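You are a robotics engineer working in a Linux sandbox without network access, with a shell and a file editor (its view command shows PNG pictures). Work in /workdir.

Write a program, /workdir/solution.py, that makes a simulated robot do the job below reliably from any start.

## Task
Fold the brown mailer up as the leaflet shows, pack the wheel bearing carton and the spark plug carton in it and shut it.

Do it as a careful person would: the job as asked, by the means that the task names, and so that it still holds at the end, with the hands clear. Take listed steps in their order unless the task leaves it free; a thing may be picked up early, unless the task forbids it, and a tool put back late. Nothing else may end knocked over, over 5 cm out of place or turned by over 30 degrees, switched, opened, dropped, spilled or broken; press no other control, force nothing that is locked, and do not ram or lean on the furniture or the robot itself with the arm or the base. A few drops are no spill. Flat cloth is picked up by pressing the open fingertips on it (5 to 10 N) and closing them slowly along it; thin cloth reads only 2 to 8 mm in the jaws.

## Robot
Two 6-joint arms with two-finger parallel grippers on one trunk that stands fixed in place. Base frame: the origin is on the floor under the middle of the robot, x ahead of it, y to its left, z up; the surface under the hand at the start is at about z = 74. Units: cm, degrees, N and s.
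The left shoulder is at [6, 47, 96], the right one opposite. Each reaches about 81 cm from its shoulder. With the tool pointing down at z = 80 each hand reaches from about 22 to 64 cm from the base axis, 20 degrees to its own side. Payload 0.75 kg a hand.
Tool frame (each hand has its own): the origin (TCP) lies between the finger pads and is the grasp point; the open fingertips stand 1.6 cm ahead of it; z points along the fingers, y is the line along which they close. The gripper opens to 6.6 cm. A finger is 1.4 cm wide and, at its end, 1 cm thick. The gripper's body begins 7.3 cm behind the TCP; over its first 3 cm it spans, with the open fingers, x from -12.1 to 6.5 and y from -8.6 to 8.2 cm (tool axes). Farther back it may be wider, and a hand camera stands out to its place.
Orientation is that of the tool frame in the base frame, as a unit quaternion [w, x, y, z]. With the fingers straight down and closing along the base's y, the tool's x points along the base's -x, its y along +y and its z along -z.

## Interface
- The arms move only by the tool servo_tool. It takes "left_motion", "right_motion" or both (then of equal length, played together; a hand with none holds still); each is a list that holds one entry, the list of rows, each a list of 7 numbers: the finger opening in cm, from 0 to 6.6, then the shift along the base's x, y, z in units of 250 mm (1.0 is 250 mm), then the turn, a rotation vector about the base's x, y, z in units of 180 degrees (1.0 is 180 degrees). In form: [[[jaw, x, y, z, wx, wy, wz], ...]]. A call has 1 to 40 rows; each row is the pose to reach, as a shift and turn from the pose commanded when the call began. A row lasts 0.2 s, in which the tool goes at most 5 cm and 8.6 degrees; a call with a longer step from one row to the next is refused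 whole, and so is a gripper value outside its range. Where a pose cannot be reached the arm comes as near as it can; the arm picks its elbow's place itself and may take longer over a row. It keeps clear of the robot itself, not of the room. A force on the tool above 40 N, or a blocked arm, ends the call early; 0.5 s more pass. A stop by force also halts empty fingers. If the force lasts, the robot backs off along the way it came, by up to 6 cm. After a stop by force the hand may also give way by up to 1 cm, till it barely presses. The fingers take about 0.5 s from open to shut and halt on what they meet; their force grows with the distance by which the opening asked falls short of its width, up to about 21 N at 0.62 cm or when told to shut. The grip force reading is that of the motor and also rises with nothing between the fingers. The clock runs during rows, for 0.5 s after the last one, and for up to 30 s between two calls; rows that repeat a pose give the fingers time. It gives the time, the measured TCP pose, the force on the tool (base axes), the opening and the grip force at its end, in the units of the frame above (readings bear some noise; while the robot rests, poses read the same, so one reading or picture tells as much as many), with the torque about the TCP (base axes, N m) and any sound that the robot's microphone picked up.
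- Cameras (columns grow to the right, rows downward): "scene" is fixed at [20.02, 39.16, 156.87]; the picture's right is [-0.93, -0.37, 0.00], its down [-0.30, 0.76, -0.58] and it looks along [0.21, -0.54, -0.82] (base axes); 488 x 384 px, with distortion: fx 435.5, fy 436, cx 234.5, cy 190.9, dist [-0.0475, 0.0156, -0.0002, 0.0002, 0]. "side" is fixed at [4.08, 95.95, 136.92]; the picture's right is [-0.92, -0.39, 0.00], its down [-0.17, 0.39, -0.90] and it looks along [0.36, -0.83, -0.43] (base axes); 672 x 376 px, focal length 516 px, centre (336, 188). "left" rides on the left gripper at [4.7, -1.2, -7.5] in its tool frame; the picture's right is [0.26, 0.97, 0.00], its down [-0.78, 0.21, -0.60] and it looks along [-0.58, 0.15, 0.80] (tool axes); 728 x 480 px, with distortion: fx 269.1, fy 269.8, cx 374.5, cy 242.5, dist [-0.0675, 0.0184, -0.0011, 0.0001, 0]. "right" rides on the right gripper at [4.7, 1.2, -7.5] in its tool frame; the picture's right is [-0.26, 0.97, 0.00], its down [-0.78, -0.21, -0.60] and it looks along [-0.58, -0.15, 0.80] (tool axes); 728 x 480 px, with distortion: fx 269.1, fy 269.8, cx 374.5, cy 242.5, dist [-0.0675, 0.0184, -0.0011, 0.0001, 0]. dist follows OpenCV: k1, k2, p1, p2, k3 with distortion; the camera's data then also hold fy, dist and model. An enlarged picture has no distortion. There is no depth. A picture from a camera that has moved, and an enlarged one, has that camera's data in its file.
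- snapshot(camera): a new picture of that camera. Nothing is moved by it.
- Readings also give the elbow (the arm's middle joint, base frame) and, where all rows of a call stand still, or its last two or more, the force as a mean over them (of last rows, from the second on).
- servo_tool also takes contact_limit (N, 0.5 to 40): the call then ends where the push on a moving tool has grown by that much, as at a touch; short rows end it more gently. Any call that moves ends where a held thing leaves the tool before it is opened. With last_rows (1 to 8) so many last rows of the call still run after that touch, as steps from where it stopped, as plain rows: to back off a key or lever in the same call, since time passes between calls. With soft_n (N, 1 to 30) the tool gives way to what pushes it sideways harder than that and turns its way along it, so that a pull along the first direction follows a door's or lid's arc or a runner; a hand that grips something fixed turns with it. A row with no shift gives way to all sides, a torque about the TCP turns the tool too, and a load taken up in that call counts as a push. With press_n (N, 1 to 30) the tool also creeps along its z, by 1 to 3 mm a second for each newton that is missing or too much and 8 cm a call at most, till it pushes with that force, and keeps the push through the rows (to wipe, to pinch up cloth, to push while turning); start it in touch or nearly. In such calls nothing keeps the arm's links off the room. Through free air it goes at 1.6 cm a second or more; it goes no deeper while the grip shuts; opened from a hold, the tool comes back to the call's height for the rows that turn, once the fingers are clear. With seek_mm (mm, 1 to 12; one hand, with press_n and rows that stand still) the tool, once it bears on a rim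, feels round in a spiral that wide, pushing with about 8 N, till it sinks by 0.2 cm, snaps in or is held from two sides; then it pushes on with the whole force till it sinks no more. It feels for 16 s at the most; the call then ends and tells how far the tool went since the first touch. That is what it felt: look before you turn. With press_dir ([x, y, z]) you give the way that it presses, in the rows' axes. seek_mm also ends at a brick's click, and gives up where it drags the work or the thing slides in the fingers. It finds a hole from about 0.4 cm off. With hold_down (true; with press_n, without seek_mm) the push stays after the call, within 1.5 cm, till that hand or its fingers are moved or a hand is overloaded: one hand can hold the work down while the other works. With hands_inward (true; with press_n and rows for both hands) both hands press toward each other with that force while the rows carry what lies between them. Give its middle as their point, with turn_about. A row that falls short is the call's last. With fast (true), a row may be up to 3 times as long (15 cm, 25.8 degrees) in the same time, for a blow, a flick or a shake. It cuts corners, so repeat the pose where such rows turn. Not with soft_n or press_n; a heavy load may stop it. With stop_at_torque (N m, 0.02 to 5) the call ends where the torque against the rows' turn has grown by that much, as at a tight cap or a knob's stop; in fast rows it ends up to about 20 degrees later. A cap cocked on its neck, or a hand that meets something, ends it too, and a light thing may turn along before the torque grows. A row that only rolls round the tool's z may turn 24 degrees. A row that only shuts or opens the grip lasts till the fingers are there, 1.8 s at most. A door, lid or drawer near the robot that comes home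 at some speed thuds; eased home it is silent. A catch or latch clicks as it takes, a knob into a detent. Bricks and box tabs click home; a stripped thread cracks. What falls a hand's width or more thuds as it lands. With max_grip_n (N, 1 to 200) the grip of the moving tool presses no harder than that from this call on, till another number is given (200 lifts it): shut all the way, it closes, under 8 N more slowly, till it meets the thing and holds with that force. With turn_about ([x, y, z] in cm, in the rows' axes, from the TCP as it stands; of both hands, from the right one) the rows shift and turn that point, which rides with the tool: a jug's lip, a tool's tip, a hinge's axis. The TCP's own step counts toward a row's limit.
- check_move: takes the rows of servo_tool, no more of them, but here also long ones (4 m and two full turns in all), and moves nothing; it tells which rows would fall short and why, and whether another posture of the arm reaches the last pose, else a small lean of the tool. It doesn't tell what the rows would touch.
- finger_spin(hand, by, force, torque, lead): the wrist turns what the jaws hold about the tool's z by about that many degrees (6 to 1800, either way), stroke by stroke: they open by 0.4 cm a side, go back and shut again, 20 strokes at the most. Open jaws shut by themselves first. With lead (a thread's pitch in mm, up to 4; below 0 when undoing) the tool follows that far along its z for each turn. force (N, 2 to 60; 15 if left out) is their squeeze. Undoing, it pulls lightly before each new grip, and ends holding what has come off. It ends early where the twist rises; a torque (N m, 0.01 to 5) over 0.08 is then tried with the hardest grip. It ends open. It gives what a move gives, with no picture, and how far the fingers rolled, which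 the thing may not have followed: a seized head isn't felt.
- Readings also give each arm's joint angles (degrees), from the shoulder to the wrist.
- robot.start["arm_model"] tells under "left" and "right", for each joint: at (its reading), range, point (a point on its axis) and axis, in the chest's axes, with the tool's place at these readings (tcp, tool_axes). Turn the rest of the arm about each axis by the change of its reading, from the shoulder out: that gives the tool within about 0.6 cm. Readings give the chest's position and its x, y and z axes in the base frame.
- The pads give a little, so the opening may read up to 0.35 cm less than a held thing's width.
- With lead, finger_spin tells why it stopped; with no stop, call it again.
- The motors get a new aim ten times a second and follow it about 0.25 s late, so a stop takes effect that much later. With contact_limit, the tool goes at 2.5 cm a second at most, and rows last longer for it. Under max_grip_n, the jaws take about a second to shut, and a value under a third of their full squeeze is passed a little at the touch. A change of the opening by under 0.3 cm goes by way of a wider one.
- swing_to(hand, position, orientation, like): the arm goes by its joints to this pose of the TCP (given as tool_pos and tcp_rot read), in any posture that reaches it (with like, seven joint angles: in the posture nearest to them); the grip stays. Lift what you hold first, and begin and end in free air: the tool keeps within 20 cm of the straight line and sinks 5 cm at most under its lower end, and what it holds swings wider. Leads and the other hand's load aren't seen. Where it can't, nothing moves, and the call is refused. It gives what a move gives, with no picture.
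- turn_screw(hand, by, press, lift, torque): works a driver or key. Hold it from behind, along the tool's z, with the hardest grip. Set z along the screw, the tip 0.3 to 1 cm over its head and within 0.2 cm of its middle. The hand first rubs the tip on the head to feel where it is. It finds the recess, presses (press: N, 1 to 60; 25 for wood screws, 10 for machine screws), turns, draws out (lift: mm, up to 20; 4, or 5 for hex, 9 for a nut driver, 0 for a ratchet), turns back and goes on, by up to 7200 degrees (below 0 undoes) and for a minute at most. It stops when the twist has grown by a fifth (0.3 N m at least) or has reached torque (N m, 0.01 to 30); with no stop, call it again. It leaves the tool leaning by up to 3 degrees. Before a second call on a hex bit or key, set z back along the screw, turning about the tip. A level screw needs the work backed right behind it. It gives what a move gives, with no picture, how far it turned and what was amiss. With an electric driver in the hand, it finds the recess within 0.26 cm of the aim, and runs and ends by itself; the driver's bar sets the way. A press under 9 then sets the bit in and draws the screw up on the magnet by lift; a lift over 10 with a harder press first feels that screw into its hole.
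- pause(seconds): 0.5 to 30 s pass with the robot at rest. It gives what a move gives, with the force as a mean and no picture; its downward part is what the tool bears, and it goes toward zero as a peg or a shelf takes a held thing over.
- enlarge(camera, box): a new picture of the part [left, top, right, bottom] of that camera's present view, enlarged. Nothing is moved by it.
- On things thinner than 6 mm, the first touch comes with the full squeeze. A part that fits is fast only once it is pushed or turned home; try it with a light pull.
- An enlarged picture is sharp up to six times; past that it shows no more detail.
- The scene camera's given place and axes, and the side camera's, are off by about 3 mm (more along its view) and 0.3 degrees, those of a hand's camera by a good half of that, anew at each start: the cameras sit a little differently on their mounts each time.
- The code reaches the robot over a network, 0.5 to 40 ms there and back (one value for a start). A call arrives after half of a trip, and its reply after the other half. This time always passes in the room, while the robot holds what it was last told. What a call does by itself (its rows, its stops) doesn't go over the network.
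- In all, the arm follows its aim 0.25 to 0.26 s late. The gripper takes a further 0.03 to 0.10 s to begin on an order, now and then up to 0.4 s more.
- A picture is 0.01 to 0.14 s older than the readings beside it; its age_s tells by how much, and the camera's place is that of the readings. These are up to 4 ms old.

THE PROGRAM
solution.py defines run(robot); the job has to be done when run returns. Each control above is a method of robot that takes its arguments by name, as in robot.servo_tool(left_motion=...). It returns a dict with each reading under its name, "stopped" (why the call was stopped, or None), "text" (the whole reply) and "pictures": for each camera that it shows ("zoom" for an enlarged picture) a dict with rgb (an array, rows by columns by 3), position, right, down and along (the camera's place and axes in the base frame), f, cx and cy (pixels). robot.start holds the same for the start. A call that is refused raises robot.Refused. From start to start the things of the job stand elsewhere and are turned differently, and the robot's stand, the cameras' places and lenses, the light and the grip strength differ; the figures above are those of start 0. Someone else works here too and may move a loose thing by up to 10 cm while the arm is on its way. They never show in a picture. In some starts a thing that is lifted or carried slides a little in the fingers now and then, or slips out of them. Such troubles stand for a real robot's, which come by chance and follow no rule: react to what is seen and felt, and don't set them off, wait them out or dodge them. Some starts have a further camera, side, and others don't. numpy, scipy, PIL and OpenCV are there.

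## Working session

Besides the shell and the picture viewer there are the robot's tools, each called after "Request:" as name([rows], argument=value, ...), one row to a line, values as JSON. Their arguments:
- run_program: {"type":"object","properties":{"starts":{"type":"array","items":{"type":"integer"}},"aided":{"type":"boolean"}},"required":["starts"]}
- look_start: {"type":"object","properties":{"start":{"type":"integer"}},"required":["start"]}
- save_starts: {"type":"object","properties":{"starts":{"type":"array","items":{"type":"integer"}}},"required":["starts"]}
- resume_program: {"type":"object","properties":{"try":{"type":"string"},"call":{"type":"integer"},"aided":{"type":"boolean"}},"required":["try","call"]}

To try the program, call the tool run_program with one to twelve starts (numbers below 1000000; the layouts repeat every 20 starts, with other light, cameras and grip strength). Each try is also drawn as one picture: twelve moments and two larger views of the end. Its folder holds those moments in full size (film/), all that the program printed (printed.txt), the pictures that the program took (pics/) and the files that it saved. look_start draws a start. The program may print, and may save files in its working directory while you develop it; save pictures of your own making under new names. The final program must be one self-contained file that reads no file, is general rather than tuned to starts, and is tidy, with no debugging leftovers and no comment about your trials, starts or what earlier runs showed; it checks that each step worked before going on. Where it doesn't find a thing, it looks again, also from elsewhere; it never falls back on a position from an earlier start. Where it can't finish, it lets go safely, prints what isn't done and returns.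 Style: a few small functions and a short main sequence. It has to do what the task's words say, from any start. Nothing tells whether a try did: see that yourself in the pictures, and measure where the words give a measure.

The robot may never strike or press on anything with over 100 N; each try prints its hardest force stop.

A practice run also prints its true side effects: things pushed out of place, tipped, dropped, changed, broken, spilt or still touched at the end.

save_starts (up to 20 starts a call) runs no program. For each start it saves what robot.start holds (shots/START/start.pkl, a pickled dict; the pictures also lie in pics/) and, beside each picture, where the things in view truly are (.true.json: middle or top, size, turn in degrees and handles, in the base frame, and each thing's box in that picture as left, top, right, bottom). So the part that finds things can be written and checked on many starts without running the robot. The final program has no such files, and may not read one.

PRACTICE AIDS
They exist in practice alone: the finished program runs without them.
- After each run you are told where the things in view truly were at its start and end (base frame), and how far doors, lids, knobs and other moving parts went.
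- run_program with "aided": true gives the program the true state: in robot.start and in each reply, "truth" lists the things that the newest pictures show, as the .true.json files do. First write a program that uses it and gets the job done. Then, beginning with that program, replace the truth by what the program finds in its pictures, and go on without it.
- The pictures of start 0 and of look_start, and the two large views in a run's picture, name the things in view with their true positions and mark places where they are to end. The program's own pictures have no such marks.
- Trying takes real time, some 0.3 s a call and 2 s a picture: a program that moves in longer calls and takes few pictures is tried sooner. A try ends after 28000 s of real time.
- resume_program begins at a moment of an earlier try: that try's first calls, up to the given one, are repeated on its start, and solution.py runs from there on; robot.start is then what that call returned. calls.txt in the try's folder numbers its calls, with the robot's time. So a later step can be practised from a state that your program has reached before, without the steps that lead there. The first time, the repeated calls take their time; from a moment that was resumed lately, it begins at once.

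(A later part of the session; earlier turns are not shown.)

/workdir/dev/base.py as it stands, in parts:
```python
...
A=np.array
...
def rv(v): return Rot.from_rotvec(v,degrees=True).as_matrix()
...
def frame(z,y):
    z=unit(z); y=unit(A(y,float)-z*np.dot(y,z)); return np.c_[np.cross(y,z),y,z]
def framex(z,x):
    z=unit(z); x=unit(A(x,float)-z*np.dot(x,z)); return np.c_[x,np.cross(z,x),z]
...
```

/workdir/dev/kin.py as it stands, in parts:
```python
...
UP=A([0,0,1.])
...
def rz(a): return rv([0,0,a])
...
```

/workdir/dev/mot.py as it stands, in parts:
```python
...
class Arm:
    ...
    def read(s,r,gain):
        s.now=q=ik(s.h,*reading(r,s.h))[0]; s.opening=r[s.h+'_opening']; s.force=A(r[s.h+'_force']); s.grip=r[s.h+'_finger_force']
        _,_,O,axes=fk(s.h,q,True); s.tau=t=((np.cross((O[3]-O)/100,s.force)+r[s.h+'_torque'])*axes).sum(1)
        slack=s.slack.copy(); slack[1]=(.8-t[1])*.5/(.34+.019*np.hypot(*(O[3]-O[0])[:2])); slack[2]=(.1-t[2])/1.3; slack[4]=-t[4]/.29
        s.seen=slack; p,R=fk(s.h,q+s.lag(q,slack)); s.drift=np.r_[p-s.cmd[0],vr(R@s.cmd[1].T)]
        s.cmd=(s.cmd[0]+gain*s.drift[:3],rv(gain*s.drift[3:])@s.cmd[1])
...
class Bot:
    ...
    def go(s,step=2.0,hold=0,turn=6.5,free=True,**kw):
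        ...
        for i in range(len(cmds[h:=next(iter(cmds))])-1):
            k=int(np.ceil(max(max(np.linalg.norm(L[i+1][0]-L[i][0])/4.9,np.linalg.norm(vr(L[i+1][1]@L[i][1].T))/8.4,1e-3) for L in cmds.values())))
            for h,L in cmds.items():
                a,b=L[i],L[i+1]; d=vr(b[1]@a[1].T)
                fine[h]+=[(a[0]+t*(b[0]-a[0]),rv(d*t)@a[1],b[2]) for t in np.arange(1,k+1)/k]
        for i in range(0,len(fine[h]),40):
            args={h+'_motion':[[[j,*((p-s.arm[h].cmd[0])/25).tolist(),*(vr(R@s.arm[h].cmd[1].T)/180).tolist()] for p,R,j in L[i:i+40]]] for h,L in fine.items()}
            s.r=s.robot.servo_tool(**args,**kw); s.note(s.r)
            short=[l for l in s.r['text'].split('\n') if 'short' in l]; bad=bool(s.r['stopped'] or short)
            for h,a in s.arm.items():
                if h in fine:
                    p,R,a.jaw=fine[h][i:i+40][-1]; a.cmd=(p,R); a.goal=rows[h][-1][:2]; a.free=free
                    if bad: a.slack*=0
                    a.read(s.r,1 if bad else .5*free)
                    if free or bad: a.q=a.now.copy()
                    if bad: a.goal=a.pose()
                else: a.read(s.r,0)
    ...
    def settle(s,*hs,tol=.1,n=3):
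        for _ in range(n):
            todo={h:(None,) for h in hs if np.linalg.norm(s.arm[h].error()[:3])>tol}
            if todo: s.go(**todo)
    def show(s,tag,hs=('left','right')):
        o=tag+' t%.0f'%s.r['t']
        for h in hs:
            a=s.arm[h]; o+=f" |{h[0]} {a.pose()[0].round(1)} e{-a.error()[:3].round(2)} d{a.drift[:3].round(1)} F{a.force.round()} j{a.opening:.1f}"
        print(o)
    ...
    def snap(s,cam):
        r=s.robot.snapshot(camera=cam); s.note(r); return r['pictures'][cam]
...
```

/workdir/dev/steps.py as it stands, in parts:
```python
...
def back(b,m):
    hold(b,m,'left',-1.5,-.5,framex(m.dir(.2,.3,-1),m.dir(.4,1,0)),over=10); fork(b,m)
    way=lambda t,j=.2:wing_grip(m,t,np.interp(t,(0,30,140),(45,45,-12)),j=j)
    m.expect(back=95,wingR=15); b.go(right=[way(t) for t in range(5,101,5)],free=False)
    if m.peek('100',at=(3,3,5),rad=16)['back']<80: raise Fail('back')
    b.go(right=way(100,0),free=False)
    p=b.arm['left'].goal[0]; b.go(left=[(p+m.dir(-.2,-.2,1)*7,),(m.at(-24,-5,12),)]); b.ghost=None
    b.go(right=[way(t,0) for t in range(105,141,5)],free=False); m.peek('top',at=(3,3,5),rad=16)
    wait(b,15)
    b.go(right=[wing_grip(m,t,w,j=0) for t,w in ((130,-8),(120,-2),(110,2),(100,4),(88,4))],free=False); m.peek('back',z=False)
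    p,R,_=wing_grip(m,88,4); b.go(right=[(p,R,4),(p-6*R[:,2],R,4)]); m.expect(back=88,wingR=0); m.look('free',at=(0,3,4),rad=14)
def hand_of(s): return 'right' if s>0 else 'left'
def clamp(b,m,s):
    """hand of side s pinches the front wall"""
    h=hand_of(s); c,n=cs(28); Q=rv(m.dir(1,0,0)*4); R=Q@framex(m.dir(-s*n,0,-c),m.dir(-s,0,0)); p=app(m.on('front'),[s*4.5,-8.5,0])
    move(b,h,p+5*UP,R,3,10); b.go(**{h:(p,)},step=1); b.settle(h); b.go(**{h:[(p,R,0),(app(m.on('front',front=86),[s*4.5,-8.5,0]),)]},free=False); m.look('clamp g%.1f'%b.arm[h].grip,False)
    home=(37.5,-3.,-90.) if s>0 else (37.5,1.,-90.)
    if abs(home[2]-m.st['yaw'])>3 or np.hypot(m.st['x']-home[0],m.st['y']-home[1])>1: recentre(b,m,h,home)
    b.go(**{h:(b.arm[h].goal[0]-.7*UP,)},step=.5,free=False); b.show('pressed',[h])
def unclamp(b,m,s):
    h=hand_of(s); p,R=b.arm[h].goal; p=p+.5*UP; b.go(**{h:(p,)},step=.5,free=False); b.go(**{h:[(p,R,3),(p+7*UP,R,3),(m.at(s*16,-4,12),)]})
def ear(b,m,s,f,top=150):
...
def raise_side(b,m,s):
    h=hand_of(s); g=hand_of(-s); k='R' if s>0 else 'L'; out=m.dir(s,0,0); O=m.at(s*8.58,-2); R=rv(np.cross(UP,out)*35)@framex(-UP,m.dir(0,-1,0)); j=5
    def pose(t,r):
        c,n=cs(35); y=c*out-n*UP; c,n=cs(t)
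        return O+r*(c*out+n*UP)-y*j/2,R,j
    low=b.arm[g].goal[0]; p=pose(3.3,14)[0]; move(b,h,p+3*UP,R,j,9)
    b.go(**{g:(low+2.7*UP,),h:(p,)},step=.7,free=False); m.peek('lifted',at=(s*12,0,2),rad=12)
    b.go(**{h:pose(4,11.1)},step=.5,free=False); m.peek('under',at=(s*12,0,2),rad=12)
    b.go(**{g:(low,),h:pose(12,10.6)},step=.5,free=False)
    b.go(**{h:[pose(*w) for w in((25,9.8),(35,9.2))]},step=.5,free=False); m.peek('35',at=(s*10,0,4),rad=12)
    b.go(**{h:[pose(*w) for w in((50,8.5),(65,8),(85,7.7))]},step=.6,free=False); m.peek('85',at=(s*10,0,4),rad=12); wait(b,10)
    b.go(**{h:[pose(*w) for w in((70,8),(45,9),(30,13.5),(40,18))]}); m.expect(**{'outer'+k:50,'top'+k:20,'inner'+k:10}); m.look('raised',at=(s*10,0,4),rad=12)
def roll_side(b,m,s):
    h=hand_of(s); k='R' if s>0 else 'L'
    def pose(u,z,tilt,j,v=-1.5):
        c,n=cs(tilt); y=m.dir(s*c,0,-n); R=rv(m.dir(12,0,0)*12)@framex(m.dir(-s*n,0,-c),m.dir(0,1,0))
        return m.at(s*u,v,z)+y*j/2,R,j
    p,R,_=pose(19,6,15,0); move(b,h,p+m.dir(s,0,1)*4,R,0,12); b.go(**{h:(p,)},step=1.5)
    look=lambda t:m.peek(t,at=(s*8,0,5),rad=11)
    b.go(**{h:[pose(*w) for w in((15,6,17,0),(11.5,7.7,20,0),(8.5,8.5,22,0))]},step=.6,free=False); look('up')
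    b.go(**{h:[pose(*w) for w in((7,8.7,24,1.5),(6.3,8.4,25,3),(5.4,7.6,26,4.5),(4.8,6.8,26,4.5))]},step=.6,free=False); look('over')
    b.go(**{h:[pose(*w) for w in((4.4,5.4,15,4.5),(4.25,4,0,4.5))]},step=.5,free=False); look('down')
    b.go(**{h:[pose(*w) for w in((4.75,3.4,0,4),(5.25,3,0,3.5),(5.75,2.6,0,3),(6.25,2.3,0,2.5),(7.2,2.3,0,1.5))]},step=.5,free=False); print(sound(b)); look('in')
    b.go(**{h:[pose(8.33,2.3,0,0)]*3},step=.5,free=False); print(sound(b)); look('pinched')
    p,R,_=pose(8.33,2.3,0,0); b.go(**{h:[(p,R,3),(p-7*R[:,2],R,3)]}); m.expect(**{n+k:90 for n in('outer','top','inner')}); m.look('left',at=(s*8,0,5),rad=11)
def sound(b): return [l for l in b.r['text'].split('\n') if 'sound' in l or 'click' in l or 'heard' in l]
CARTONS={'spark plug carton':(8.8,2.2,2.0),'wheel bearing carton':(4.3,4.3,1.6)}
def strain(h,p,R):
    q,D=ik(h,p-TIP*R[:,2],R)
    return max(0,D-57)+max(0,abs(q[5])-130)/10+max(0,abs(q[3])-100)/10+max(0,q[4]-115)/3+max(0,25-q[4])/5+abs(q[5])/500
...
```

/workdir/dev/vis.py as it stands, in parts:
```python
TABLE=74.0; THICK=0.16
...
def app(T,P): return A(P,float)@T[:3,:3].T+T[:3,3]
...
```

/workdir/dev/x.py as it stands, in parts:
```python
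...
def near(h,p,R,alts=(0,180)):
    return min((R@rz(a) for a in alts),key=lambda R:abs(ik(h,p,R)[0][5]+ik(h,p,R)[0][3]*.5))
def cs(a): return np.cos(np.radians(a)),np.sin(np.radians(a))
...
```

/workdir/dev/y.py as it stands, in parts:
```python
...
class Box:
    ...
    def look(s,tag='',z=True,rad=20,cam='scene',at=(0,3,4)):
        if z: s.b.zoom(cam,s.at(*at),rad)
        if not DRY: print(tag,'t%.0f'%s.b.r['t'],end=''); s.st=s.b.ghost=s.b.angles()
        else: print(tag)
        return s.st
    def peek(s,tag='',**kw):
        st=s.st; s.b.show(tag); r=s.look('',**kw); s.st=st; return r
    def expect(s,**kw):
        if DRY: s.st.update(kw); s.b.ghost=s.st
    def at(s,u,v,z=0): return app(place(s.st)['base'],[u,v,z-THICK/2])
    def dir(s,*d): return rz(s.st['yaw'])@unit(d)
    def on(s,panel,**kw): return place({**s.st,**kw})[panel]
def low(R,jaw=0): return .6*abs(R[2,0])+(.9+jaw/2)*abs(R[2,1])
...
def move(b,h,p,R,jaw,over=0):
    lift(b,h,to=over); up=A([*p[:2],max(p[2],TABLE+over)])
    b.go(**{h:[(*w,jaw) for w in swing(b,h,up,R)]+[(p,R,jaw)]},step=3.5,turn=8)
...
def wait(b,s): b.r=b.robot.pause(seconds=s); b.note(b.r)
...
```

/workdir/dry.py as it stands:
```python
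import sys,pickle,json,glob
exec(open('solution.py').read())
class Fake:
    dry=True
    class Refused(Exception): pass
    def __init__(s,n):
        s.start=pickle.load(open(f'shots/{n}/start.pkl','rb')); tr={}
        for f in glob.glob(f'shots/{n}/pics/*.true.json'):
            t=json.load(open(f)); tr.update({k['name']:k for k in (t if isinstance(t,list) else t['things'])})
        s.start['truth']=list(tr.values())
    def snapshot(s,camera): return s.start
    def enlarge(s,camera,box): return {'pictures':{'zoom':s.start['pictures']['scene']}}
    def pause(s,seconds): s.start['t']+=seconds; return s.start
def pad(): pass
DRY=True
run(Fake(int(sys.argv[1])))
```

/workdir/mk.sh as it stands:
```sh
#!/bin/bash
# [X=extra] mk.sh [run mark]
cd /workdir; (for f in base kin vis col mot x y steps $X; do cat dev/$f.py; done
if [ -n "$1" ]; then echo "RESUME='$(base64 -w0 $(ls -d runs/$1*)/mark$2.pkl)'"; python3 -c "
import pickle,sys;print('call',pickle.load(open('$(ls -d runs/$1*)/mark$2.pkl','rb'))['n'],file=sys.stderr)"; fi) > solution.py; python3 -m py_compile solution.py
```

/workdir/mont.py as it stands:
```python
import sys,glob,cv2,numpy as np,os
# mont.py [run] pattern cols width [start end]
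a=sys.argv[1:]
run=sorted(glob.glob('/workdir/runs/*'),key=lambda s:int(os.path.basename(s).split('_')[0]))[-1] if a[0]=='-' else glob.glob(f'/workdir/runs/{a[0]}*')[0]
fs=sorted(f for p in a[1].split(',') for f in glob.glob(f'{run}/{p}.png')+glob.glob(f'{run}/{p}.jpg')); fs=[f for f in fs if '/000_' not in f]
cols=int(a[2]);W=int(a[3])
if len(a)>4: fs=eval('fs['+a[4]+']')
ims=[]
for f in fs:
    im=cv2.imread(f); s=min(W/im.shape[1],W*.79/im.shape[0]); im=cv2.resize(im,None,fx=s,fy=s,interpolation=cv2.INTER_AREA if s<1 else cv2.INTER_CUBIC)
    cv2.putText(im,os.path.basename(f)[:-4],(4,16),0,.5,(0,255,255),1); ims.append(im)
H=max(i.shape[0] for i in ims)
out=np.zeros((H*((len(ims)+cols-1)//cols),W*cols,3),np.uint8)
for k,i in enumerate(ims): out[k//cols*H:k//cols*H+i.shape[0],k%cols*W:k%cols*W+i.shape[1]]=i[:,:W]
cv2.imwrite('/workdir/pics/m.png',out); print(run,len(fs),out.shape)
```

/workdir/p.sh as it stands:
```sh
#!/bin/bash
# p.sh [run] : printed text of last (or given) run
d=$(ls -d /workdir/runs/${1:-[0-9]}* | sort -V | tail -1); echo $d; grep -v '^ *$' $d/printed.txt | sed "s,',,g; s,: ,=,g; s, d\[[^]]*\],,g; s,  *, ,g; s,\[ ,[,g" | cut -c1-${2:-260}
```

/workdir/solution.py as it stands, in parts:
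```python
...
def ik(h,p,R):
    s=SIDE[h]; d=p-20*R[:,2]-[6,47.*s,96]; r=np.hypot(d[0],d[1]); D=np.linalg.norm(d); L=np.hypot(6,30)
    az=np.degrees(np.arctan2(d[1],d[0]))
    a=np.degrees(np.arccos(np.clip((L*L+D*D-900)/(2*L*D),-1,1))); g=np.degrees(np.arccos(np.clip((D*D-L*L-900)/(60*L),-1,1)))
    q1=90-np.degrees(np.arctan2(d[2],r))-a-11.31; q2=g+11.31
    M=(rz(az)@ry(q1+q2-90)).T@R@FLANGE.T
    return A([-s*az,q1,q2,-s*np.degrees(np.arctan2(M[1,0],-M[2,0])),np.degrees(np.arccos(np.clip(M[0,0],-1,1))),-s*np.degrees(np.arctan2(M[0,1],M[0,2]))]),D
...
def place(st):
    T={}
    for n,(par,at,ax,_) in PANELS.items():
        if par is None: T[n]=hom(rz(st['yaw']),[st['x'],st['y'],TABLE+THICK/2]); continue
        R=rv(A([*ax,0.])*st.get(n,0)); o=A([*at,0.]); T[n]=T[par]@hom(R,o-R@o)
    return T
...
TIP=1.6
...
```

```bash
cd /workdir && python3 - <<'E'
s=open('dev/mot.py').read()
s=s.replace("            short=[l for","            if odd:=[l for l in s.r['text'].split('\\n') if not l.startswith(('t:','left','right','chest','truth'))]: print('   TEXT',str(odd)[:300])\n            short=[l for")
open('dev/mot.py','w').write(s)
s=open('dev/steps.py').read()
s=s.replace("print(sound(b)); ","")
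i=s.index('STEPS=')
s=s[:i]+'''def swap(b,m,s): unclamp(b,m,-s); clamp(b,m,s)
def put(b,m,name,u,v,turn,lean,j):
    b.snap('scene'); t=b.truth[name]; h='right'; size=CARTONS[name]; p=A([*t['centre'][:2],TABLE+.3]); n=90 if size[0]==size[1] else 180
    y=rz(turn)@m.dir(0,1,0); R1=rv(m.dir(1,0,0)*lean)@(framex(-UP,m.dir(0,1,0)) if lean else near(h,m.at(u,v),frame(-UP,y))); yaw=np.degrees(np.arctan2(R1[1,1],R1[0,1]))-90
    R=min((rz(t['yaw']+a-yaw)@R1 for a in range(0,360,n)),key=lambda R:strain(h,p,R)); p[2]+=low(R)*.7; to=m.at(u,v,p[2]-TABLE+.3)
    move(b,h,p+4*UP,R,min(6.6,size[1]+2.6),10); b.go(right=(p,),step=1); b.settle(h); b.go(right=[(p,R,0)]*2,free=False); b.show('gripped g%.1f'%b.arm[h].grip,[h])
    b.go(right=(p+3*UP,),step=.7); move(b,h,to+8*UP-m.dir(0,1,0)*2,R1,0,9); b.go(right=[(to+4*UP,),(to,)],step=.7); m.peek('placed',rad=13)
    b.go(right=[(to,R1,j)]*2+[(to+4*UP,),(to+8*UP-m.dir(0,1,0)*2,)],step=1); b.go(right=(m.at(18,-4,12),)); m.look('packed',rad=13); print(b.truth[name])
def pack(b,m):
    unclamp(b,m,1); m.look('free',rad=13); put(b,m,'spark plug carton',-2,-1.1,-15,0,2.9); put(b,m,'wheel bearing carton',2.9,2,0,18,5)
def tuck(b,m):
    clamp(b,m,-1); h='right'
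    def pose(t,j=0,d=0,**kw):
        T=m.on('tuck',tuck=t,**kw); c,n=cs(62); R=T[:3,:3]@framex([-n,-c,0],[0,-1,0])
        return app(T,[4.6,22.0,0])-d*R[:,2],R,j
    p,R,_=pose(0,4,6); move(b,h,p,R,4,16); b.go(right=pose(0,4),step=1); b.settle(h); b.go(right=[pose(0)]*2,free=False); m.peek('got g%.1f'%b.arm[h].grip,at=(0,3,10),rad=14)
    b.go(right=[pose(t) for t in range(10,101,10)],step=.7,free=False); m.peek('bent',at=(0,3,10),rad=14)
    b.go(right=[pose(t) for t in (85,70,55)],step=.7,free=False); b.go(right=[pose(55,3),pose(55,3,7)]); m.expect(tuck=55); m.look('tuck',at=(0,3,10),rad=14)
def fold_wing(b,m,s,top=155):
    h=hand_of(s); name='wing'+('R' if s>0 else 'L')
    def pose(u,z,j,**kw):
        """inner face of the front finger at u, z before the lid"""
        T=m.on('lid',**kw); c,n=cs(65); R=T[:3,:3]@framex([-s*n,-c,0],[0,-1,0])
        return app(T,[s*u,15.2,z-j/2]),R,j
    fwd=dict(back=88,lid=4)
    p,R,_=pose(12,-4,1); move(b,h,p+m.dir(s,0,0)*6,R,1,12); b.go(**{h:(p,)},step=1.5)
    b.go(**{h:[pose(11.6,-.5,1,**fwd),pose(11,1.2,2,**fwd),pose(9.8,2.4,3.2,**fwd),pose(8.3,3,4,**fwd)]},step=.6,free=False); m.peek('90',at=(s*5,3,10),rad=12)
    b.go(**{h:[pose(6.5,3.1,3.8,back=86),pose(5,3,3.5,back=86),pose(3,2.9,3.2,back=86)]},step=.6,free=False); m.peek('140',at=(s*5,3,10),rad=12)
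    j=5.05*cs(top)[1]+.1; b.go(**{h:[pose(2.5,j-.1,j,back=86)]*2},step=.6,free=False); m.peek('top',at=(s*5,3,10),rad=12); wait(b,12)
    b.go(**{h:[pose(3,3.2,3.8,back=86),pose(9,3.2,4.5,back=86),pose(15,3.2,4.5,back=86)]},step=1); m.expect(**{name:92}); m.look(name,at=(0,3,10),rad=14)
STEPS=[(clear,),(align,),(wing,),(prime,),(front,),(back,),(ears,-1),(unclamp,1),(ears,1),(raise_side,1),(roll_side,1),(swap,1),(raise_side,-1),(roll_side,-1),(pack,),(tuck,),(fold_wing,1),(swap,1),(fold_wing,-1)]
'''
s=s.replace("m.expect(back=88,wingR=0); m.look('free',at","m.expect(back=76,wingR=0); m.look('free',at")
open('dev/steps.py','w').write(s)
E
./mk.sh && python3 dry.py 18 | sed -n '/raise_side/,$p' | grep  '!!\|REACH\|Error\|==\|^[a-z0-9]' | cut -c1-90 | sed 's/|l.*//' | tr '\n' ';' | sed 's/=====/\n/g'
```

```text
 raise_side [1];lifted t298 ;under t300 ;35 t304 ;85 t307 ;raised;
 roll_side [1];up t331 ;over t333 ;down t335 ;   !! {'rinnerR': 0.7};in t337 ;   !! {'rinnerR': 0.7};pinched t338 ;   !! {'rinnerR': 0.7};left;
 swap [1];clamp g0.1;recentred;pressed t357 |r [32.6 -7.5 77.3] e[-0. -0.  0.] d[0.1 0.  0.8] F[-1. -0. -0.] j0.0;
 raise_side [-1];   !! {'lshirt': -0.3};   !! {'lshirt': -1.7};lifted t362 ;   !! {'lshirt': -1.7};under t364 ;   !! {'lshirt': -0.9};   !! {'lshirt': 0.6};35 t368 ;85 t371 ;raised;
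 roll_side [-1];up t395 ;over t397 ;down t399 ;   !! {'linnerL': 0.7};in t400 ;   !! {'linnerL': 0.7};pinched t402 ;   !! {'linnerL': 0.7};left;
 pack [];free;gripped g0.1 t414 |r [ 37.2 -27.   74.3] e[-0. -0.  0.] d[0.1 0.  0.8] F[-1. -0. -0.] j0.0;   !! {'hands': -2.6};   !! {'hands': -2.4, 'rlid': 0.4};placed t422 ;   !! {'hands': -2.6, 'rlid': 0.4};   !! {'hands': -1.7};packed;   !! {'rwingR': 0.2};   !! {'rwingR': -0.7};   !! {'rwingR': -0.7};gripped g0.1 t431 |r [ 47.2 -22.3  74.4] e[-0. -0.  0.] d[0.1 0.  0.8] F[-1. -0. -0.] j0.0;   !! {'rwingR': -0.7};   !! {'hands': -1.8, 'rtuck': -1.1};   !! {'hands': -1.1};placed t440 ;   !! {'hands': -1.2};   !! {'hands': -1.2};packed;
 tuck [];clamp g0.1;recentred;pressed t460 ;got g0.1 t467 ;   !! {'rJ7': -0.2};bent t472 ;   !! {'rJ7': 0.4};   !! {'rJ7': 0.1};tuck;
 fold_wing [1];90 t492 ;   !! {'rwingR': 0.2};140 t495 ;   !! {'rwingR': 0.1};top t495 ;   !! {'rwingR': 0.2};wingR;
 swap [1];   !! {'rwingR': 0.5};   !! {'rwingR': 0.5};clamp g0.1;   !! {'rwingR': 0.7};recentred;   !! {'rwingR': 0.5};pressed t526 |r [32.6 -7.5 77.3] e[-0. -0.  0.] d[0.1 0.  0.8] F[-1. -0. -0.] j0.0;
 fold_wing [-1];   !! {'lshirt': 0.5};   !! {'lshirt': 0.5};90 t538 ;   !! {'lwingL': 0.2};140 t541 ;   !! {'lwingL': 0.1};top t542 ;   !! {'lwingL': 0.2};wingL;
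```

```bash
cd /workdir && cat > t.py <<'E'
exec(open('solution.py').read())
for back in (75,88):
 for lean in (45,62,80):
  for xs in (1,-1):
    o=[]
    for t in (0,30,60,80,100):
        T=place(dict(x=37.5,y=1,yaw=-90,back=back,tuck=t))['tuck']; c,n=cs(lean); R=T[:3,:3]@framex([-n,-c,0],[0,-xs,0]); p=app(T,[4.6,22,0])
        q,D=ik('right',p-TIP*R[:,2],R); o.append(f'{q[3:].round()}')
    print(back,lean,xs,*o)
E
python3 t.py
```

```text
75 45 1 [ 50.  65. -71.] [ 54.  33. -97.] [148.  14. 152.] [-177.   36.  106.] [-172.   60.   90.]
75 45 -1 [ 50.  65. 109.] [54. 33. 83.] [148.  14. -28.] [-177.   36.  -74.] [-172.   60.  -90.]
75 62 1 [ 74.  59. -93.] [  90.   42. -134.] [128.  38. 166.] [148.  48. 130.] [157.  62. 105.]
75 62 -1 [74. 59. 87.] [90. 42. 46.] [128.  38. -14.] [148.  48. -50.] [157.  62. -75.]
75 80 1 [ 100.   65. -116.] [ 107.   61. -153.] [118.  61. 169.] [124.  64. 143.] [128.  68. 119.]
75 80 -1 [100.  65.  64.] [107.  61.  27.] [118.  61. -11.] [124.  64. -37.] [128.  68. -61.]
88 45 1 [ 51.  48. -82.] [  75.   16. -124.] [-174.   29.  110.] [-168.   54.   93.] [-169.   77.   81.]
88 45 -1 [51. 48. 98.] [75. 16. 56.] [-174.   29.  -70.] [-168.   54.  -87.] [-169.   77.  -99.]
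88 62 1 [  82.   49. -112.] [ 110.   36. -163.] [148.  45. 137.] [160.  59. 110.] [162.  74.  89.]
88 62 -1 [82. 49. 68.] [110.  36.  17.] [148.  45. -43.] [160.  59. -70.] [162.  74. -91.]
88 80 1 [ 106.   62. -136.] [ 116.   60. -173.] [126.  63. 148.] [131.  67. 124.] [133.  72. 101.]
88 80 -1 [106.  62.  44.] [116.  60.   7.] [126.  63. -32.] [131.  67. -56.] [133.  72. -79.]
```

```bash
cd /workdir && python3 - <<'E'
s=open('dev/steps.py').read()
s=s.replace("c,n=cs(62); R=T[:3,:3]@framex([-n,-c,0],[0,-1,0])","c,n=cs(68); R=T[:3,:3]@framex([-n,-c,0],[0,1,0])")
s=s.replace("(m.at(s*16,-4,12),)]","(m.at(s*22,-5,12),)]")
s=s.replace("home=(37.5,-3.,-90.) if s>0","home=(37.5,-4.,-90.) if s>0")
s=s.replace("move(b,h,to+8*UP-m.dir(0,1,0)*2,R1,0,9); b.go(right=[(to+4*UP,),(to,)],step=.7)","move(b,h,m.at(18,-5,9),R1,0,9); b.go(right=(to+8*UP-m.dir(0,1,0)*1.5,)); b.go(right=[(to+4*UP,),(to,)],step=.7)")
s=s.replace("b.go(right=(m.at(18,-4,12),))","b.go(right=(m.at(20,-5,10),))")
s=s.replace("rv(np.cross(UP,out)*35)@framex(-UP,m.dir(0,-1,0)); j=5","rv(np.cross(UP,out)*30)@framex(-UP,m.dir(0,-1,0)); j=5").replace("c,n=cs(35); y=c*out-n*UP","c,n=cs(30); y=c*out-n*UP")
s=s.replace("    p,R,_=pose(0,4,6); move(b,h,p,R,4,16)","    p,R,_=pose(0,4,6); move(b,h,p+m.dir(1,0,0)*6,R,4,16)")
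open('dev/steps.py','w').write(s)
E
cat > d.sh <<'E'
#!/bin/bash
./mk.sh && python3 dry.py 18 2>&1 | sed -n "/$1/,\$p" | grep  '!!\|REACH\|Error\|==\|^[A-Za-z0-9]' | cut -c1-90 | sed 's/|[lr] .*//;s/ t[0-9]* *$//' | tr -d "'{}:" | tr '\n' ';' | sed 's/=====/\n/g;s/   !!/!!/g'; echo
E
chmod +x d.sh; ./d.sh raise_side; ./mk.sh 038 9
```

```text
 raise_side [1];lifted;under;35;85;raised;
 roll_side [1];up;over;down;!! rinnerR 0.7;in;!! rinnerR 0.7;pinched;!! rinnerR 0.7;left;
 swap [1];clamp g0.1;recentred;pressed;
 raise_side [-1];!! lshirt 0.5;!! lshirt -1.1;lifted;!! lshirt -0.6;under;!! lshirt -0.1;35;85;raised;
 roll_side [-1];up;over;down;!! linnerL 0.7;in;!! linnerL 0.7;pinched;!! linnerL 0.7;left;
 pack [];free;gripped g0.1;!! hands -2.6;!! hands -2.3, rlid 0.4;placed;!! hands -2.6, rlid 0.4;!! hands -1.8;packed;!! rtuck 0.2, rwingR -0.0;!! rwingR -0.7;!! rwingR -0.6;gripped g0.1;!! rwingR -0.7;!! rtuck -1.3;!! hands -1.2;!! hands -1.1;placed;!! hands -1.2;!! hands -1.1;packed;
 tuck [];clamp g0.1;recentred;pressed;got g0.1;bent;tuck;
 fold_wing [1];90;!! rwingR 0.2;140;!! rwingR 0.1;top;!! rwingR 0.2;wingR;
 swap [1];!! rwingR 0.5;!! rwingR 0.5;clamp g0.1;!! rwingR 0.7;recentred;!! rwingR 0.5;pressed;
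 fold_wing [-1];!! lshirt 0.5;!! lshirt 0.5;90;!! lwingL 0.2;140;!! lwingL 0.1;top;!! lwingL 0.2;wingL;call 161
```

```bash
cd /workdir && python3 - <<'E'
s=open('dev/steps.py').read()
s=s.replace("(p-7*R[:,2],R,3)]}); m.expect(**{n+k:90","(p-7*R[:,2],R,3),(m.at(s*22,-5,12),)]}); m.expect(**{n+k:90")
s=s.replace("move(b,h,m.at(18,-5,9),R1,0,9)","move(b,h,m.at(24,-5,9),R1,0,9)").replace("b.go(right=(m.at(20,-5,10),))","b.go(right=(m.at(24,-5,10),))")
open('dev/steps.py','w').write(s)
E
./d.sh pack | head -2; ./mk.sh 038 9
```

```text
 pack [];free;gripped g0.1;!! rlid 0.4;placed;!! rlid 0.4;packed;!! rtuck 0.8, rwingR -0.0;!! rwingR -0.7;!! rwingR -0.6;gripped g0.1;!! rwingR -0.7;!! rtuck -1.0;placed;packed;
call 161
```

Request:
resume_program(try="038_start18", call=161, aided=true)

```text
start 18: the program ran to its end; ended at 665 s after 133 calls; force stops 0; side effects: mailer front is still touched; mailer right inner is still touched; picture: runs/039_start18/film.png
truly, at the start (base frame, cm): brown mailer middle [33.3, -0.6, 74.1], turned -94.0 degrees; wheel bearing carton middle [47.2, -22.3, 74.8], turned 144.0 degrees; brown mailer inside top [33.7, -0.6, 74.2], turned -94.0 degrees; spark plug carton middle [37.2, -27.0, 75.0], turned 60.0 degrees; brown mailer back wall middle [40.8, -1.1, 74.1], turned to -0.0 degrees (shut 90.0, open 0.0); brown mailer left outer wall middle [34.0, 10.9, 74.1], turned to -0.0 degrees (shut 90.0, open 0.0); brown mailer left back ear middle [41.3, 9.2, 74.1], turned to 0.0 degrees (shut 90.0, open 0.0); brown mailer right inner wall middle [32.1, -18.4, 74.1], turned to -0.0 degrees (shut 90.0, open 0.0); brown mailer front wall middle [25.8, -0.1, 74.1], turned to 0.0 degrees (shut 90.0, open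 0.0); brown mailer left wall top middle [34.2, 14.1, 74.1], turned to -0.0 degrees (shut 90.0, open 0.0); brown mailer left front ear middle [26.6, 10.2, 74.1], turned to -0.0 degrees (shut 90.0, open 0.0); brown mailer right wall top middle [32.3, -15.3, 74.1], turned to -0.0 degrees (shut 90.0, open 0.0); brown mailer right lid wing middle [47.6, -11.5, 74.1], turned to 0.0 degrees (shut 90.0, open 0.0); brown mailer left inner wall middle [34.4, 17.2, 74.1], turned to -0.0 degrees (shut 90.0, open 0.0); brown mailer lid middle [48.2, -1.6, 74.1], turned to -0.0 degrees (shut 90.0, open 0.0); brown mailer right back ear middle [39.9, -11.4, 74.1], turned to 0.0 degrees (shut 90.0, open 0.0)
truly, at the end (base frame, cm): brown mailer middle [38.4, -4.3, 74.1], turned -92.0 degrees; wheel bearing carton middle [39.3, -7.2, 75.0], turned -110.0 degrees; brown mailer inside top [38.8, -4.3, 74.2], turned -92.0 degrees; spark plug carton middle [37.5, -3.1, 75.2], turned 60.0 degrees; brown mailer right front ear middle [35.2, -12.6, 77.0], turned to 87.5 degrees (shut 90.0, open 0.0); brown mailer front wall middle [33.6, -4.1, 77.0], turned to 85.2 degrees (shut 90.0, open 0.0); brown mailer right inner wall middle [38.0, -14.3, 79.7], turned to 64.3 degrees (shut 90.0, open 0.0); brown mailer right outer wall middle [38.0, -15.0, 76.2], turned to 44.5 degrees (shut 90.0, open 0.0); brown mailer left wall top middle [38.9, 8.2, 78.7], turned to 51.5 degrees (shut 90.0, open 0.0); brown mailer right wall top middle [37.9, -17.0, 78.5], turned to 50.2 degrees (shut 90.0, open 0.0); brown mailer left inner wall middle [38.8, 5.5, 80.1], turned to 56.4 degrees (shut 90.0, open 0.0); brown mailer left lid wing middle [46.5, 4.3, 84.1], turned to 57.1 degrees (shut 90.0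, open 0.0); brown mailer right back ear middle [42.3, -13.0, 77.5], turned to 83.1 degrees (shut 90.0, open 0.0); brown mailer left outer wall middle [38.9, 6.3, 76.3], turned to 47.8 degrees (shut 90.0, open 0.0); brown mailer left back ear middle [43.0, 4.0, 77.5], turned to 86.8 degrees (shut 90.0, open 0.0); brown mailer back wall middle [44.5, -4.5, 76.7], turned to 60.8 degrees (shut 90.0, open 0.0)
truly, parts that move: brown mailer back wall turns from 90 (shut) to 0 (open) degrees: -0 at the start, -0.5 to 137.2 on the way, 60.8 at the end; brown mailer left outer wall turns from 90 (shut) to 0 (open) degrees: -0 at the start, -1.1 to 90.8 on the way, 47.8 at the end; brown mailer left back ear turns from 90 (shut) to 0 (open) degrees: 0 at the start, -0.2 to 148.4 on the way, 86.8 at the end; brown mailer right inner wall turns from 90 (shut) to 0 (open) degrees: -0 at the start, -0.1 to 109.7 on the way, 64.3 at the end; brown mailer front wall turns from 90 (shut) to 0 (open) degrees: 0 at the start, 0 to 141.5 on the way, 85.2 at the end; brown mailer left wall top turns from 90 (shut) to 0 (open) degrees: -0 at the start, -0 to 94.4 on the way, 51.5 at the end; brown mailer left front ear turns from 90 (shut) to 0 (open) degrees: -0 at the start, -4 to 154.1 on the way, 87.9 at the end; brown mailer right wall top turns from 90 (shut) to 0 (open) degrees: -0 at the start, -0 to 86.8 on the way, 50.2 at the end
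 'fearL': 87.9, 'bearL': 86.8, 'wingL': 57.1, 'x': 38.4, 'y': -4.3, 'yaw': -92.4}
MARK 18 call 294
```

```bash
cd /workdir; cat > q.sh <<'E'
#!/bin/bash
./p.sh "$1" 400 | grep -v '^MARK' | sed -E 's/ (top|inner|outer|wing|fear|bear|lid)[LR]?=-?[01]\.[0-9],//g; s/ (fear|bear)[LR]=(8[5-9]|9[0-3])\.[0-9],//g; s/=([0-9]{2,3})\.[0-9],/=\1,/g' | cut -c1-220
E
chmod +x q.sh; python3 mont.py - 'pics/*' 6 330 && ./q.sh
```

```text
/workdir/runs/039_start18 39 (1820, 1980, 3)
/workdir/runs/039_start18
===== roll_side [1]
up t386 |l [33.2 5.5 78. ] e[0.42 -0.24 0.77] F[-0. 3. 11.] j0.1 |r [36.6 -7.8 82.3] e[-0.03 -0.12 -0.18] F[-8. -11. 1.] j0.0
 t386 {front=85, back=74, outerR=87, topR=12, innerR=8.0, x=38, y=1.2, yaw=-89.3}
over t389 |l [33.2 5.5 78. ] e[0.42 -0.24 0.77] F[0. 2. 11.] j0.1 |r [36.7 -6. 79.9] e[0.13 -0.01 0.08] F[-8. -9. 5.] j4.5
 t389 {front=85, back=74, outerR=90, topR=60, innerR=18, x=38, y=1.2, yaw=-89.3}
down t391 |l [33.2 5.5 78. ] e[0.43 -0.25 0.77] F[-1. 2. 11.] j0.1 |r [36.6 -5.6 78.1] e[0.04 0.05 0.14] F[-8. -14. 3.] j4.5
 t391 {front=85, back=73, outerR=90, topR=84, innerR=35, x=38, y=1.2, yaw=-89.3}
in t393 |l [33.2 5.5 78. ] e[0.47 -0.24 0.73] F[-0. 2. 11.] j0.1 |r [36.8 -6.8 76.5] e[0.21 0.31 0.22] F[9. 16. -6.] j1.5
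 t393 {front=85, back=72, outerR=89, topR=86, innerR=80, x=38, y=1.2, yaw=-89.0}
pinched t395 |l [33.2 5.5 78. ] e[0.48 -0.24 0.73] F[2. -1. 10.] j0.1 |r [36.8 -7.1 76.6] e[0.2 0.36 0.3 ] F[10. 18. -1.] j0.6
 t395 {front=85, back=72, outerR=89, topR=70, innerR=109, x=38, y=1.2, yaw=-89.1}
left t398 {front=85, back=72, outerR=89, topR=46, innerR=59, x=38, y=1.2, yaw=-89.2}
===== swap [1]
clamp g33.5 t419 {front=85, back=72, outerR=49, topR=48, innerR=61, bearR=83, x=38, y=1.3, yaw=-89.1}
recentred t422 {front=85, back=72, outerR=49, topR=48, innerR=61, bearR=83, x=37, y=-4.0, yaw=-90.3}
pressed t423 |r [33. -8.3 78.2] e[0.4 0.26 0.89] F[0. -2. 16.] j0.1
===== raise_side [-1]
 !! {lshirt=0.5}
 !! {lshirt=-1.2}
lifted t428 |l [35.8 16.4 76.1] e[-0.06 -0.05 0.09] F[-5. 4. 6.] j5.0 |r [32.9 -8.7 80.1] e[0.3 -0.08 0.08] F[0. -1. -8.] j0.2
 t428 {front=74, back=72, outerR=49, topR=47, innerR=60, bearR=83, x=37, y=-4.3, yaw=-91.0}
 !! {lshirt=-0.7}
under t430 |l [36.2 13.9 76. ] e[0.28 0.32 -0. ] F[-8. 12. 5.] j5.1 |r [33. -8.7 80.1] e[0.4 -0.15 0.15] F[0. -1. -7.] j0.2
 t430 {front=73, back=72, outerR=49, topR=47, innerR=60, bearR=83, x=38, y=-4.4, yaw=-91.2}
 !! {lshirt=-0.1}
35 t435 |l [35.9 10. 80.7] e[0.06 0.04 0.13] F[-3. 2. -8.] j5.0 |r [33.1 -8.5 78.1] e[0.53 0.05 0.86] F[-1. -3. 15.] j0.1
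 t435 {front=85, back=71, outerR=49, topR=48, innerR=62, bearR=83, outerL=26, topL=14, innerL=14, x=38, y=-4.1, yaw=-91.3}
85 t439 |l [35.8 3.2 82.9] e[-0.01 0.02 0.02] F[-10. 11. 1.] j5.0 |r [33.1 -8.5 78.1] e[0.56 0.06 0.87] F[-1. -4. 15.] j0.1
 t439 {front=85, back=71, outerR=49, topR=48, innerR=62, bearR=83, outerL=81, topL=9.0, innerL=3.7, x=38, y=-4.1, yaw=-91.7}
raised t452 {front=84, back=71, outerR=49, topR=48, innerR=62, bearR=83, outerL=83, topL=5.6, x=38, y=-4.1, yaw=-91.6}
===== roll_side [-1]
up t465 |l [36.9 4.6 82.4] e[-0.12 0.18 -0.11] F[-7. 11. 3.] j0.0 |r [33.2 -8.4 78.1] e[0.59 0.15 0.87] F[-1. -2. 14.] j0.1
 t465 {front=84, back=71, outerR=49, topR=48, innerR=62, bearR=83, outerL=90, topL=13, innerL=5.5, x=38, y=-4.0, yaw=-91.5}
over t468 |l [37. 2.8 79.8] e[0.07 0.07 0.03] F[-8. 11. 5.] j4.5 |r [33.2 -8.4 78.1] e[0.6 0.15 0.87] F[-1. -2. 13.] j0.1
 t468 {front=84, back=71, outerR=49, topR=48, innerR=62, bearR=83, outerL=90, topL=66, innerL=15, fearL=94, x=38, y=-4.0, yaw=-91.5}
down t470 |l [37. 2.4 78.2] e[0.02 -0.04 0.17] F[-8. 16. 3.] j4.5 |r [33.2 -8.4 78.1] e[0.59 0.15 0.87] F[-2. -1. 13.] j0.1
 t470 {front=84, back=71, outerR=49, topR=48, innerR=62, bearR=83, outerL=90, topL=94, innerL=22, fearL=94, x=38, y=-4.0, yaw=-91.5}
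in t472 |l [37.4 3.8 76.6] e[0.41 -0.13 0.33] F[11. -17. -6.] j1.5 |r [33.3 -8.6 78.1] e[0.73 0.03 0.86] F[-1. -3. 14.] j0.2
 t472 {front=85, back=71, outerR=49, topR=48, innerR=62, bearR=83, outerL=89, topL=94, innerL=71, x=38, y=-4.2, yaw=-92.0}
pinched t474 |l [37.4 4.2 76.7] e[0.41 -0.07 0.4 ] F[10. -16. -6.] j0.6 |r [33.3 -8.5 78.1] e[0.73 0.04 0.86] F[-0. -2. 13.] j0.2
 t474 {front=85, back=71, outerR=49, topR=48, innerR=62, bearR=83, outerL=89, topL=72, innerL=107, x=38, y=-4.2, yaw=-92.0}
left t477 {front=84, back=71, outerR=49, topR=48, innerR=62, bearR=83, outerL=89, topL=51, innerL=56, x=38, y=-4.2, yaw=-92.1}
===== pack []
free t482 {front=84, back=71, outerR=49, topR=46, innerR=59, bearR=83, outerL=51, topL=51, innerL=56, x=38, y=-4.3, yaw=-91.6}
gripped g33.1 t490 |r [46. -27.1 74.3] e[0.01 0.13 0.01] F[-13. -7. 2.] j2.1
placed t504 |l [34. 18. 86.2] e[0.06 -0.1 0.21] F[2. -4. -3.] j3.0 |r [37.3 -2.2 75. ] e[0.12 0.07 0.42] F[1. -0. 10.] j2.1
 t504 {front=84, back=71, outerR=49, topR=46, innerR=59, bearR=83, outerL=51, topL=51, innerL=56, x=38, y=-4.1, yaw=-91.7}
packed t510 {front=79, back=71, outerR=49, topR=46, innerR=59, bearR=83, outerL=51, topL=51, innerL=56, x=37, y=-4.1, yaw=-92.0}
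{name=spark plug carton, centre=[36.9, -2.0, 75.2], size=[8.8, 2.2, 2.0], yaw=73, tilt=0, foot_top_z=[74.2, 76.2]}
gripped g33.0 t517 |r [28.2 -25.7 74.5] e[0.13 0.12 0.12] F[5. 3. -1.] j4.2
placed t532 |l [34. 17.9 86.5] e[0.09 -0.13 0.49] F[1. -2. -2.] j3.0 |r [39.8 -5.8 77.2] e[0.09 1.22 2.44] F[-12. -6. 24.] j4.2
 t532 {front=82, back=71, outerR=57, topR=35, innerR=82, fearR=126, bearR=102, outerL=51, topL=51, innerL=56, x=37, y=-4.1, yaw=-91.9}
packed t538 {front=82, back=70, outerR=51, topR=44, innerR=59, bearR=83, outerL=50, topL=51, innerL=56, x=38, y=-5.1, yaw=-91.8}
{name=wheel bearing carton, centre=[40.3, -6.2, 75.0], size=[4.3, 4.3, 1.6], yaw=-98.0, tilt=0, foot_top_z=[74.2, 75.8]}
===== tuck []
clamp g32.5 t551 {front=86, back=70, outerR=51, topR=44, innerR=59, bearR=83, outerL=49, topL=54, innerL=59, x=38, y=-5.1, yaw=-91.9}
recentred t554 {front=85, back=70, outerR=51, topR=44, innerR=59, bearR=83, outerL=49, topL=54, innerL=59, x=37, y=0.9, yaw=-90.2}
pressed t555 |l [33. 5.4 78. ] e[0.24 -0.15 0.78] F[-1. 4. 16.] j0.2
got g33.4 t570 |l [33. 5.3 78. ] e[0.29 -0.21 0.74] F[-3. 2. 14.] j0.2 |r [47.9 -3.7 90.6] e[-0.03 0.02 0.06] F[17. 7. -2.] j0.1
 t570 {front=86, back=70, tuck=0.9, outerR=51, topR=44, innerR=59, bearR=83, outerL=49, topL=54, innerL=59, x=37, y=0.8, yaw=-89.4}
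bent t575 |l [33.1 5.3 78. ] e[0.35 -0.21 0.75] F[-1. 3. 13.] j0.2 |r [44.5 -3.7 88.3] e[-0.05 -0. -0.18] F[4. -1. 4.] j0.1
 t575 {front=85, back=68, lid=4.2, tuck=97, outerR=51, topR=44, innerR=59, bearR=83, outerL=49, topL=54, innerL=59, x=37, y=0.8, yaw=-89.4}
tuck t580 {front=85, back=70, tuck=49, outerR=51, topR=44, innerR=59, bearR=83, outerL=49, topL=54, innerL=59, x=37, y=0.8, yaw=-89.3}
===== fold_wing [1]
90 t592 |l [33.1 5.3 78. ] e[0.38 -0.24 0.75] F[-1. 1. 12.] j0.2 |r [41.7 -7.5 84.5] e[0.01 -0.08 -0.12] F[-11. -8. 5.] j4.0
 t592 {front=85, back=70, lid=2.0, tuck=49, outerR=52, topR=50, innerR=63, wingR=83, outerL=49, topL=54, innerL=59, x=37, y=0.8, yaw=-89.3}
140 t595 |l [33.1 5.3 78. ] e[0.39 -0.24 0.75] F[-1. 2. 13.] j0.2 |r [41.8 -2.2 84.5] e[-0.01 -0.06 -0.23] F[-10. -9. 5.] j3.2
 t595 {front=85, back=85, tuck=49, outerR=52, topR=50, innerR=59, bearR=83, wingR=146, outerL=49, topL=54, innerL=59, x=38, y=0.8, yaw=-89.3}
top t596 |l [33.1 5.3 78. ] e[0.39 -0.24 0.75] F[-2. 0. 13.] j0.2 |r [42.1 -1.7 84.4] e[-0.03 -0.12 -0.27] F[-11. -9. 4.] j2.2
 t596 {front=85, back=86, tuck=49, outerR=52, topR=50, innerR=59, bearR=83, wingR=157, outerL=49, topL=54, innerL=59, x=38, y=0.8, yaw=-89.3}
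wingR t612 {front=85, back=67, tuck=49, outerR=48, topR=45, innerR=58, bearR=83, wingR=76, outerL=45, topL=55, innerL=61, x=37, y=0.3, yaw=-89.3}
===== swap [1]
clamp g33.1 t628 {front=85, back=67, lid=4.5, tuck=48, outerR=44, topR=49, innerR=63, bearR=83, wingR=76, outerL=46, topL=51, innerL=56, x=37, y=0.9, yaw=-89.7}
recentred t630 {front=84, back=67, lid=4.5, tuck=48, outerR=44, topR=49, innerR=63, bearR=83, wingR=76, outerL=46, topL=51, innerL=56, x=37, y=-4.0, yaw=-89.9}
pressed t631 |r [32.8 -9. 77.9] e[0.21 0.14 0.64] F[-3. -3. 11.] j0.2
===== fold_wing [-1]
 !! {lshirt=-0.3}
 !! {lshirt=-0.3}
90 t644 |l [41.6 4.6 84.5] e[0.35 0.24 -0.14] F[-8. 10. 5.] j4.0 |r [32.9 -9. 77.9] e[0.29 0.16 0.65] F[-2. -2. 11.] j0.1
 t644 {front=85, back=67, lid=4.5, tuck=48, outerR=44, topR=49, innerR=64, bearR=83, wingR=76, outerL=46, topL=51, innerL=56, wingL=65, x=37, y=-3.9, yaw=-90.7}
140 t648 |l [41.3 -0.9 84.6] e[0.02 0.02 -0.08] F[-10. 10. 5.] j3.2 |r [33.3 -9.2 77.9] e[0.72 -0.05 0.64] F[-0. -4. 10.] j0.1
 t648 {front=85, back=67, lid=5.6, tuck=48, outerR=44, topR=50, innerR=64, bearR=83, wingR=76, outerL=46, topL=51, innerL=56, wingL=141, x=38, y=-4.4, yaw=-93.0}
top t649 |l [41.6 -1.4 84.6] e[-0.03 0.05 -0.1 ] F[-10. 10. 6.] j2.3 |r [33.3 -9.2 77.9] e[0.72 -0.05 0.64] F[-0. -3. 11.] j0.1
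 t649 {front=85, back=60, lid=5.5, tuck=48, outerR=44, topR=50, innerR=64, bearR=83, wingR=76, outerL=46, topL=51, innerL=56, wingL=113, x=38, y=-4.4, yaw=-92.9}
wingL t665 {front=85, back=60, lid=5.5, tuck=48, outerR=44, topR=50, innerR=64, bearR=83, wingR=76, outerL=47, topL=51, innerL=56, wingL=57, x=38, y=-4.3, yaw=-92.4}
```

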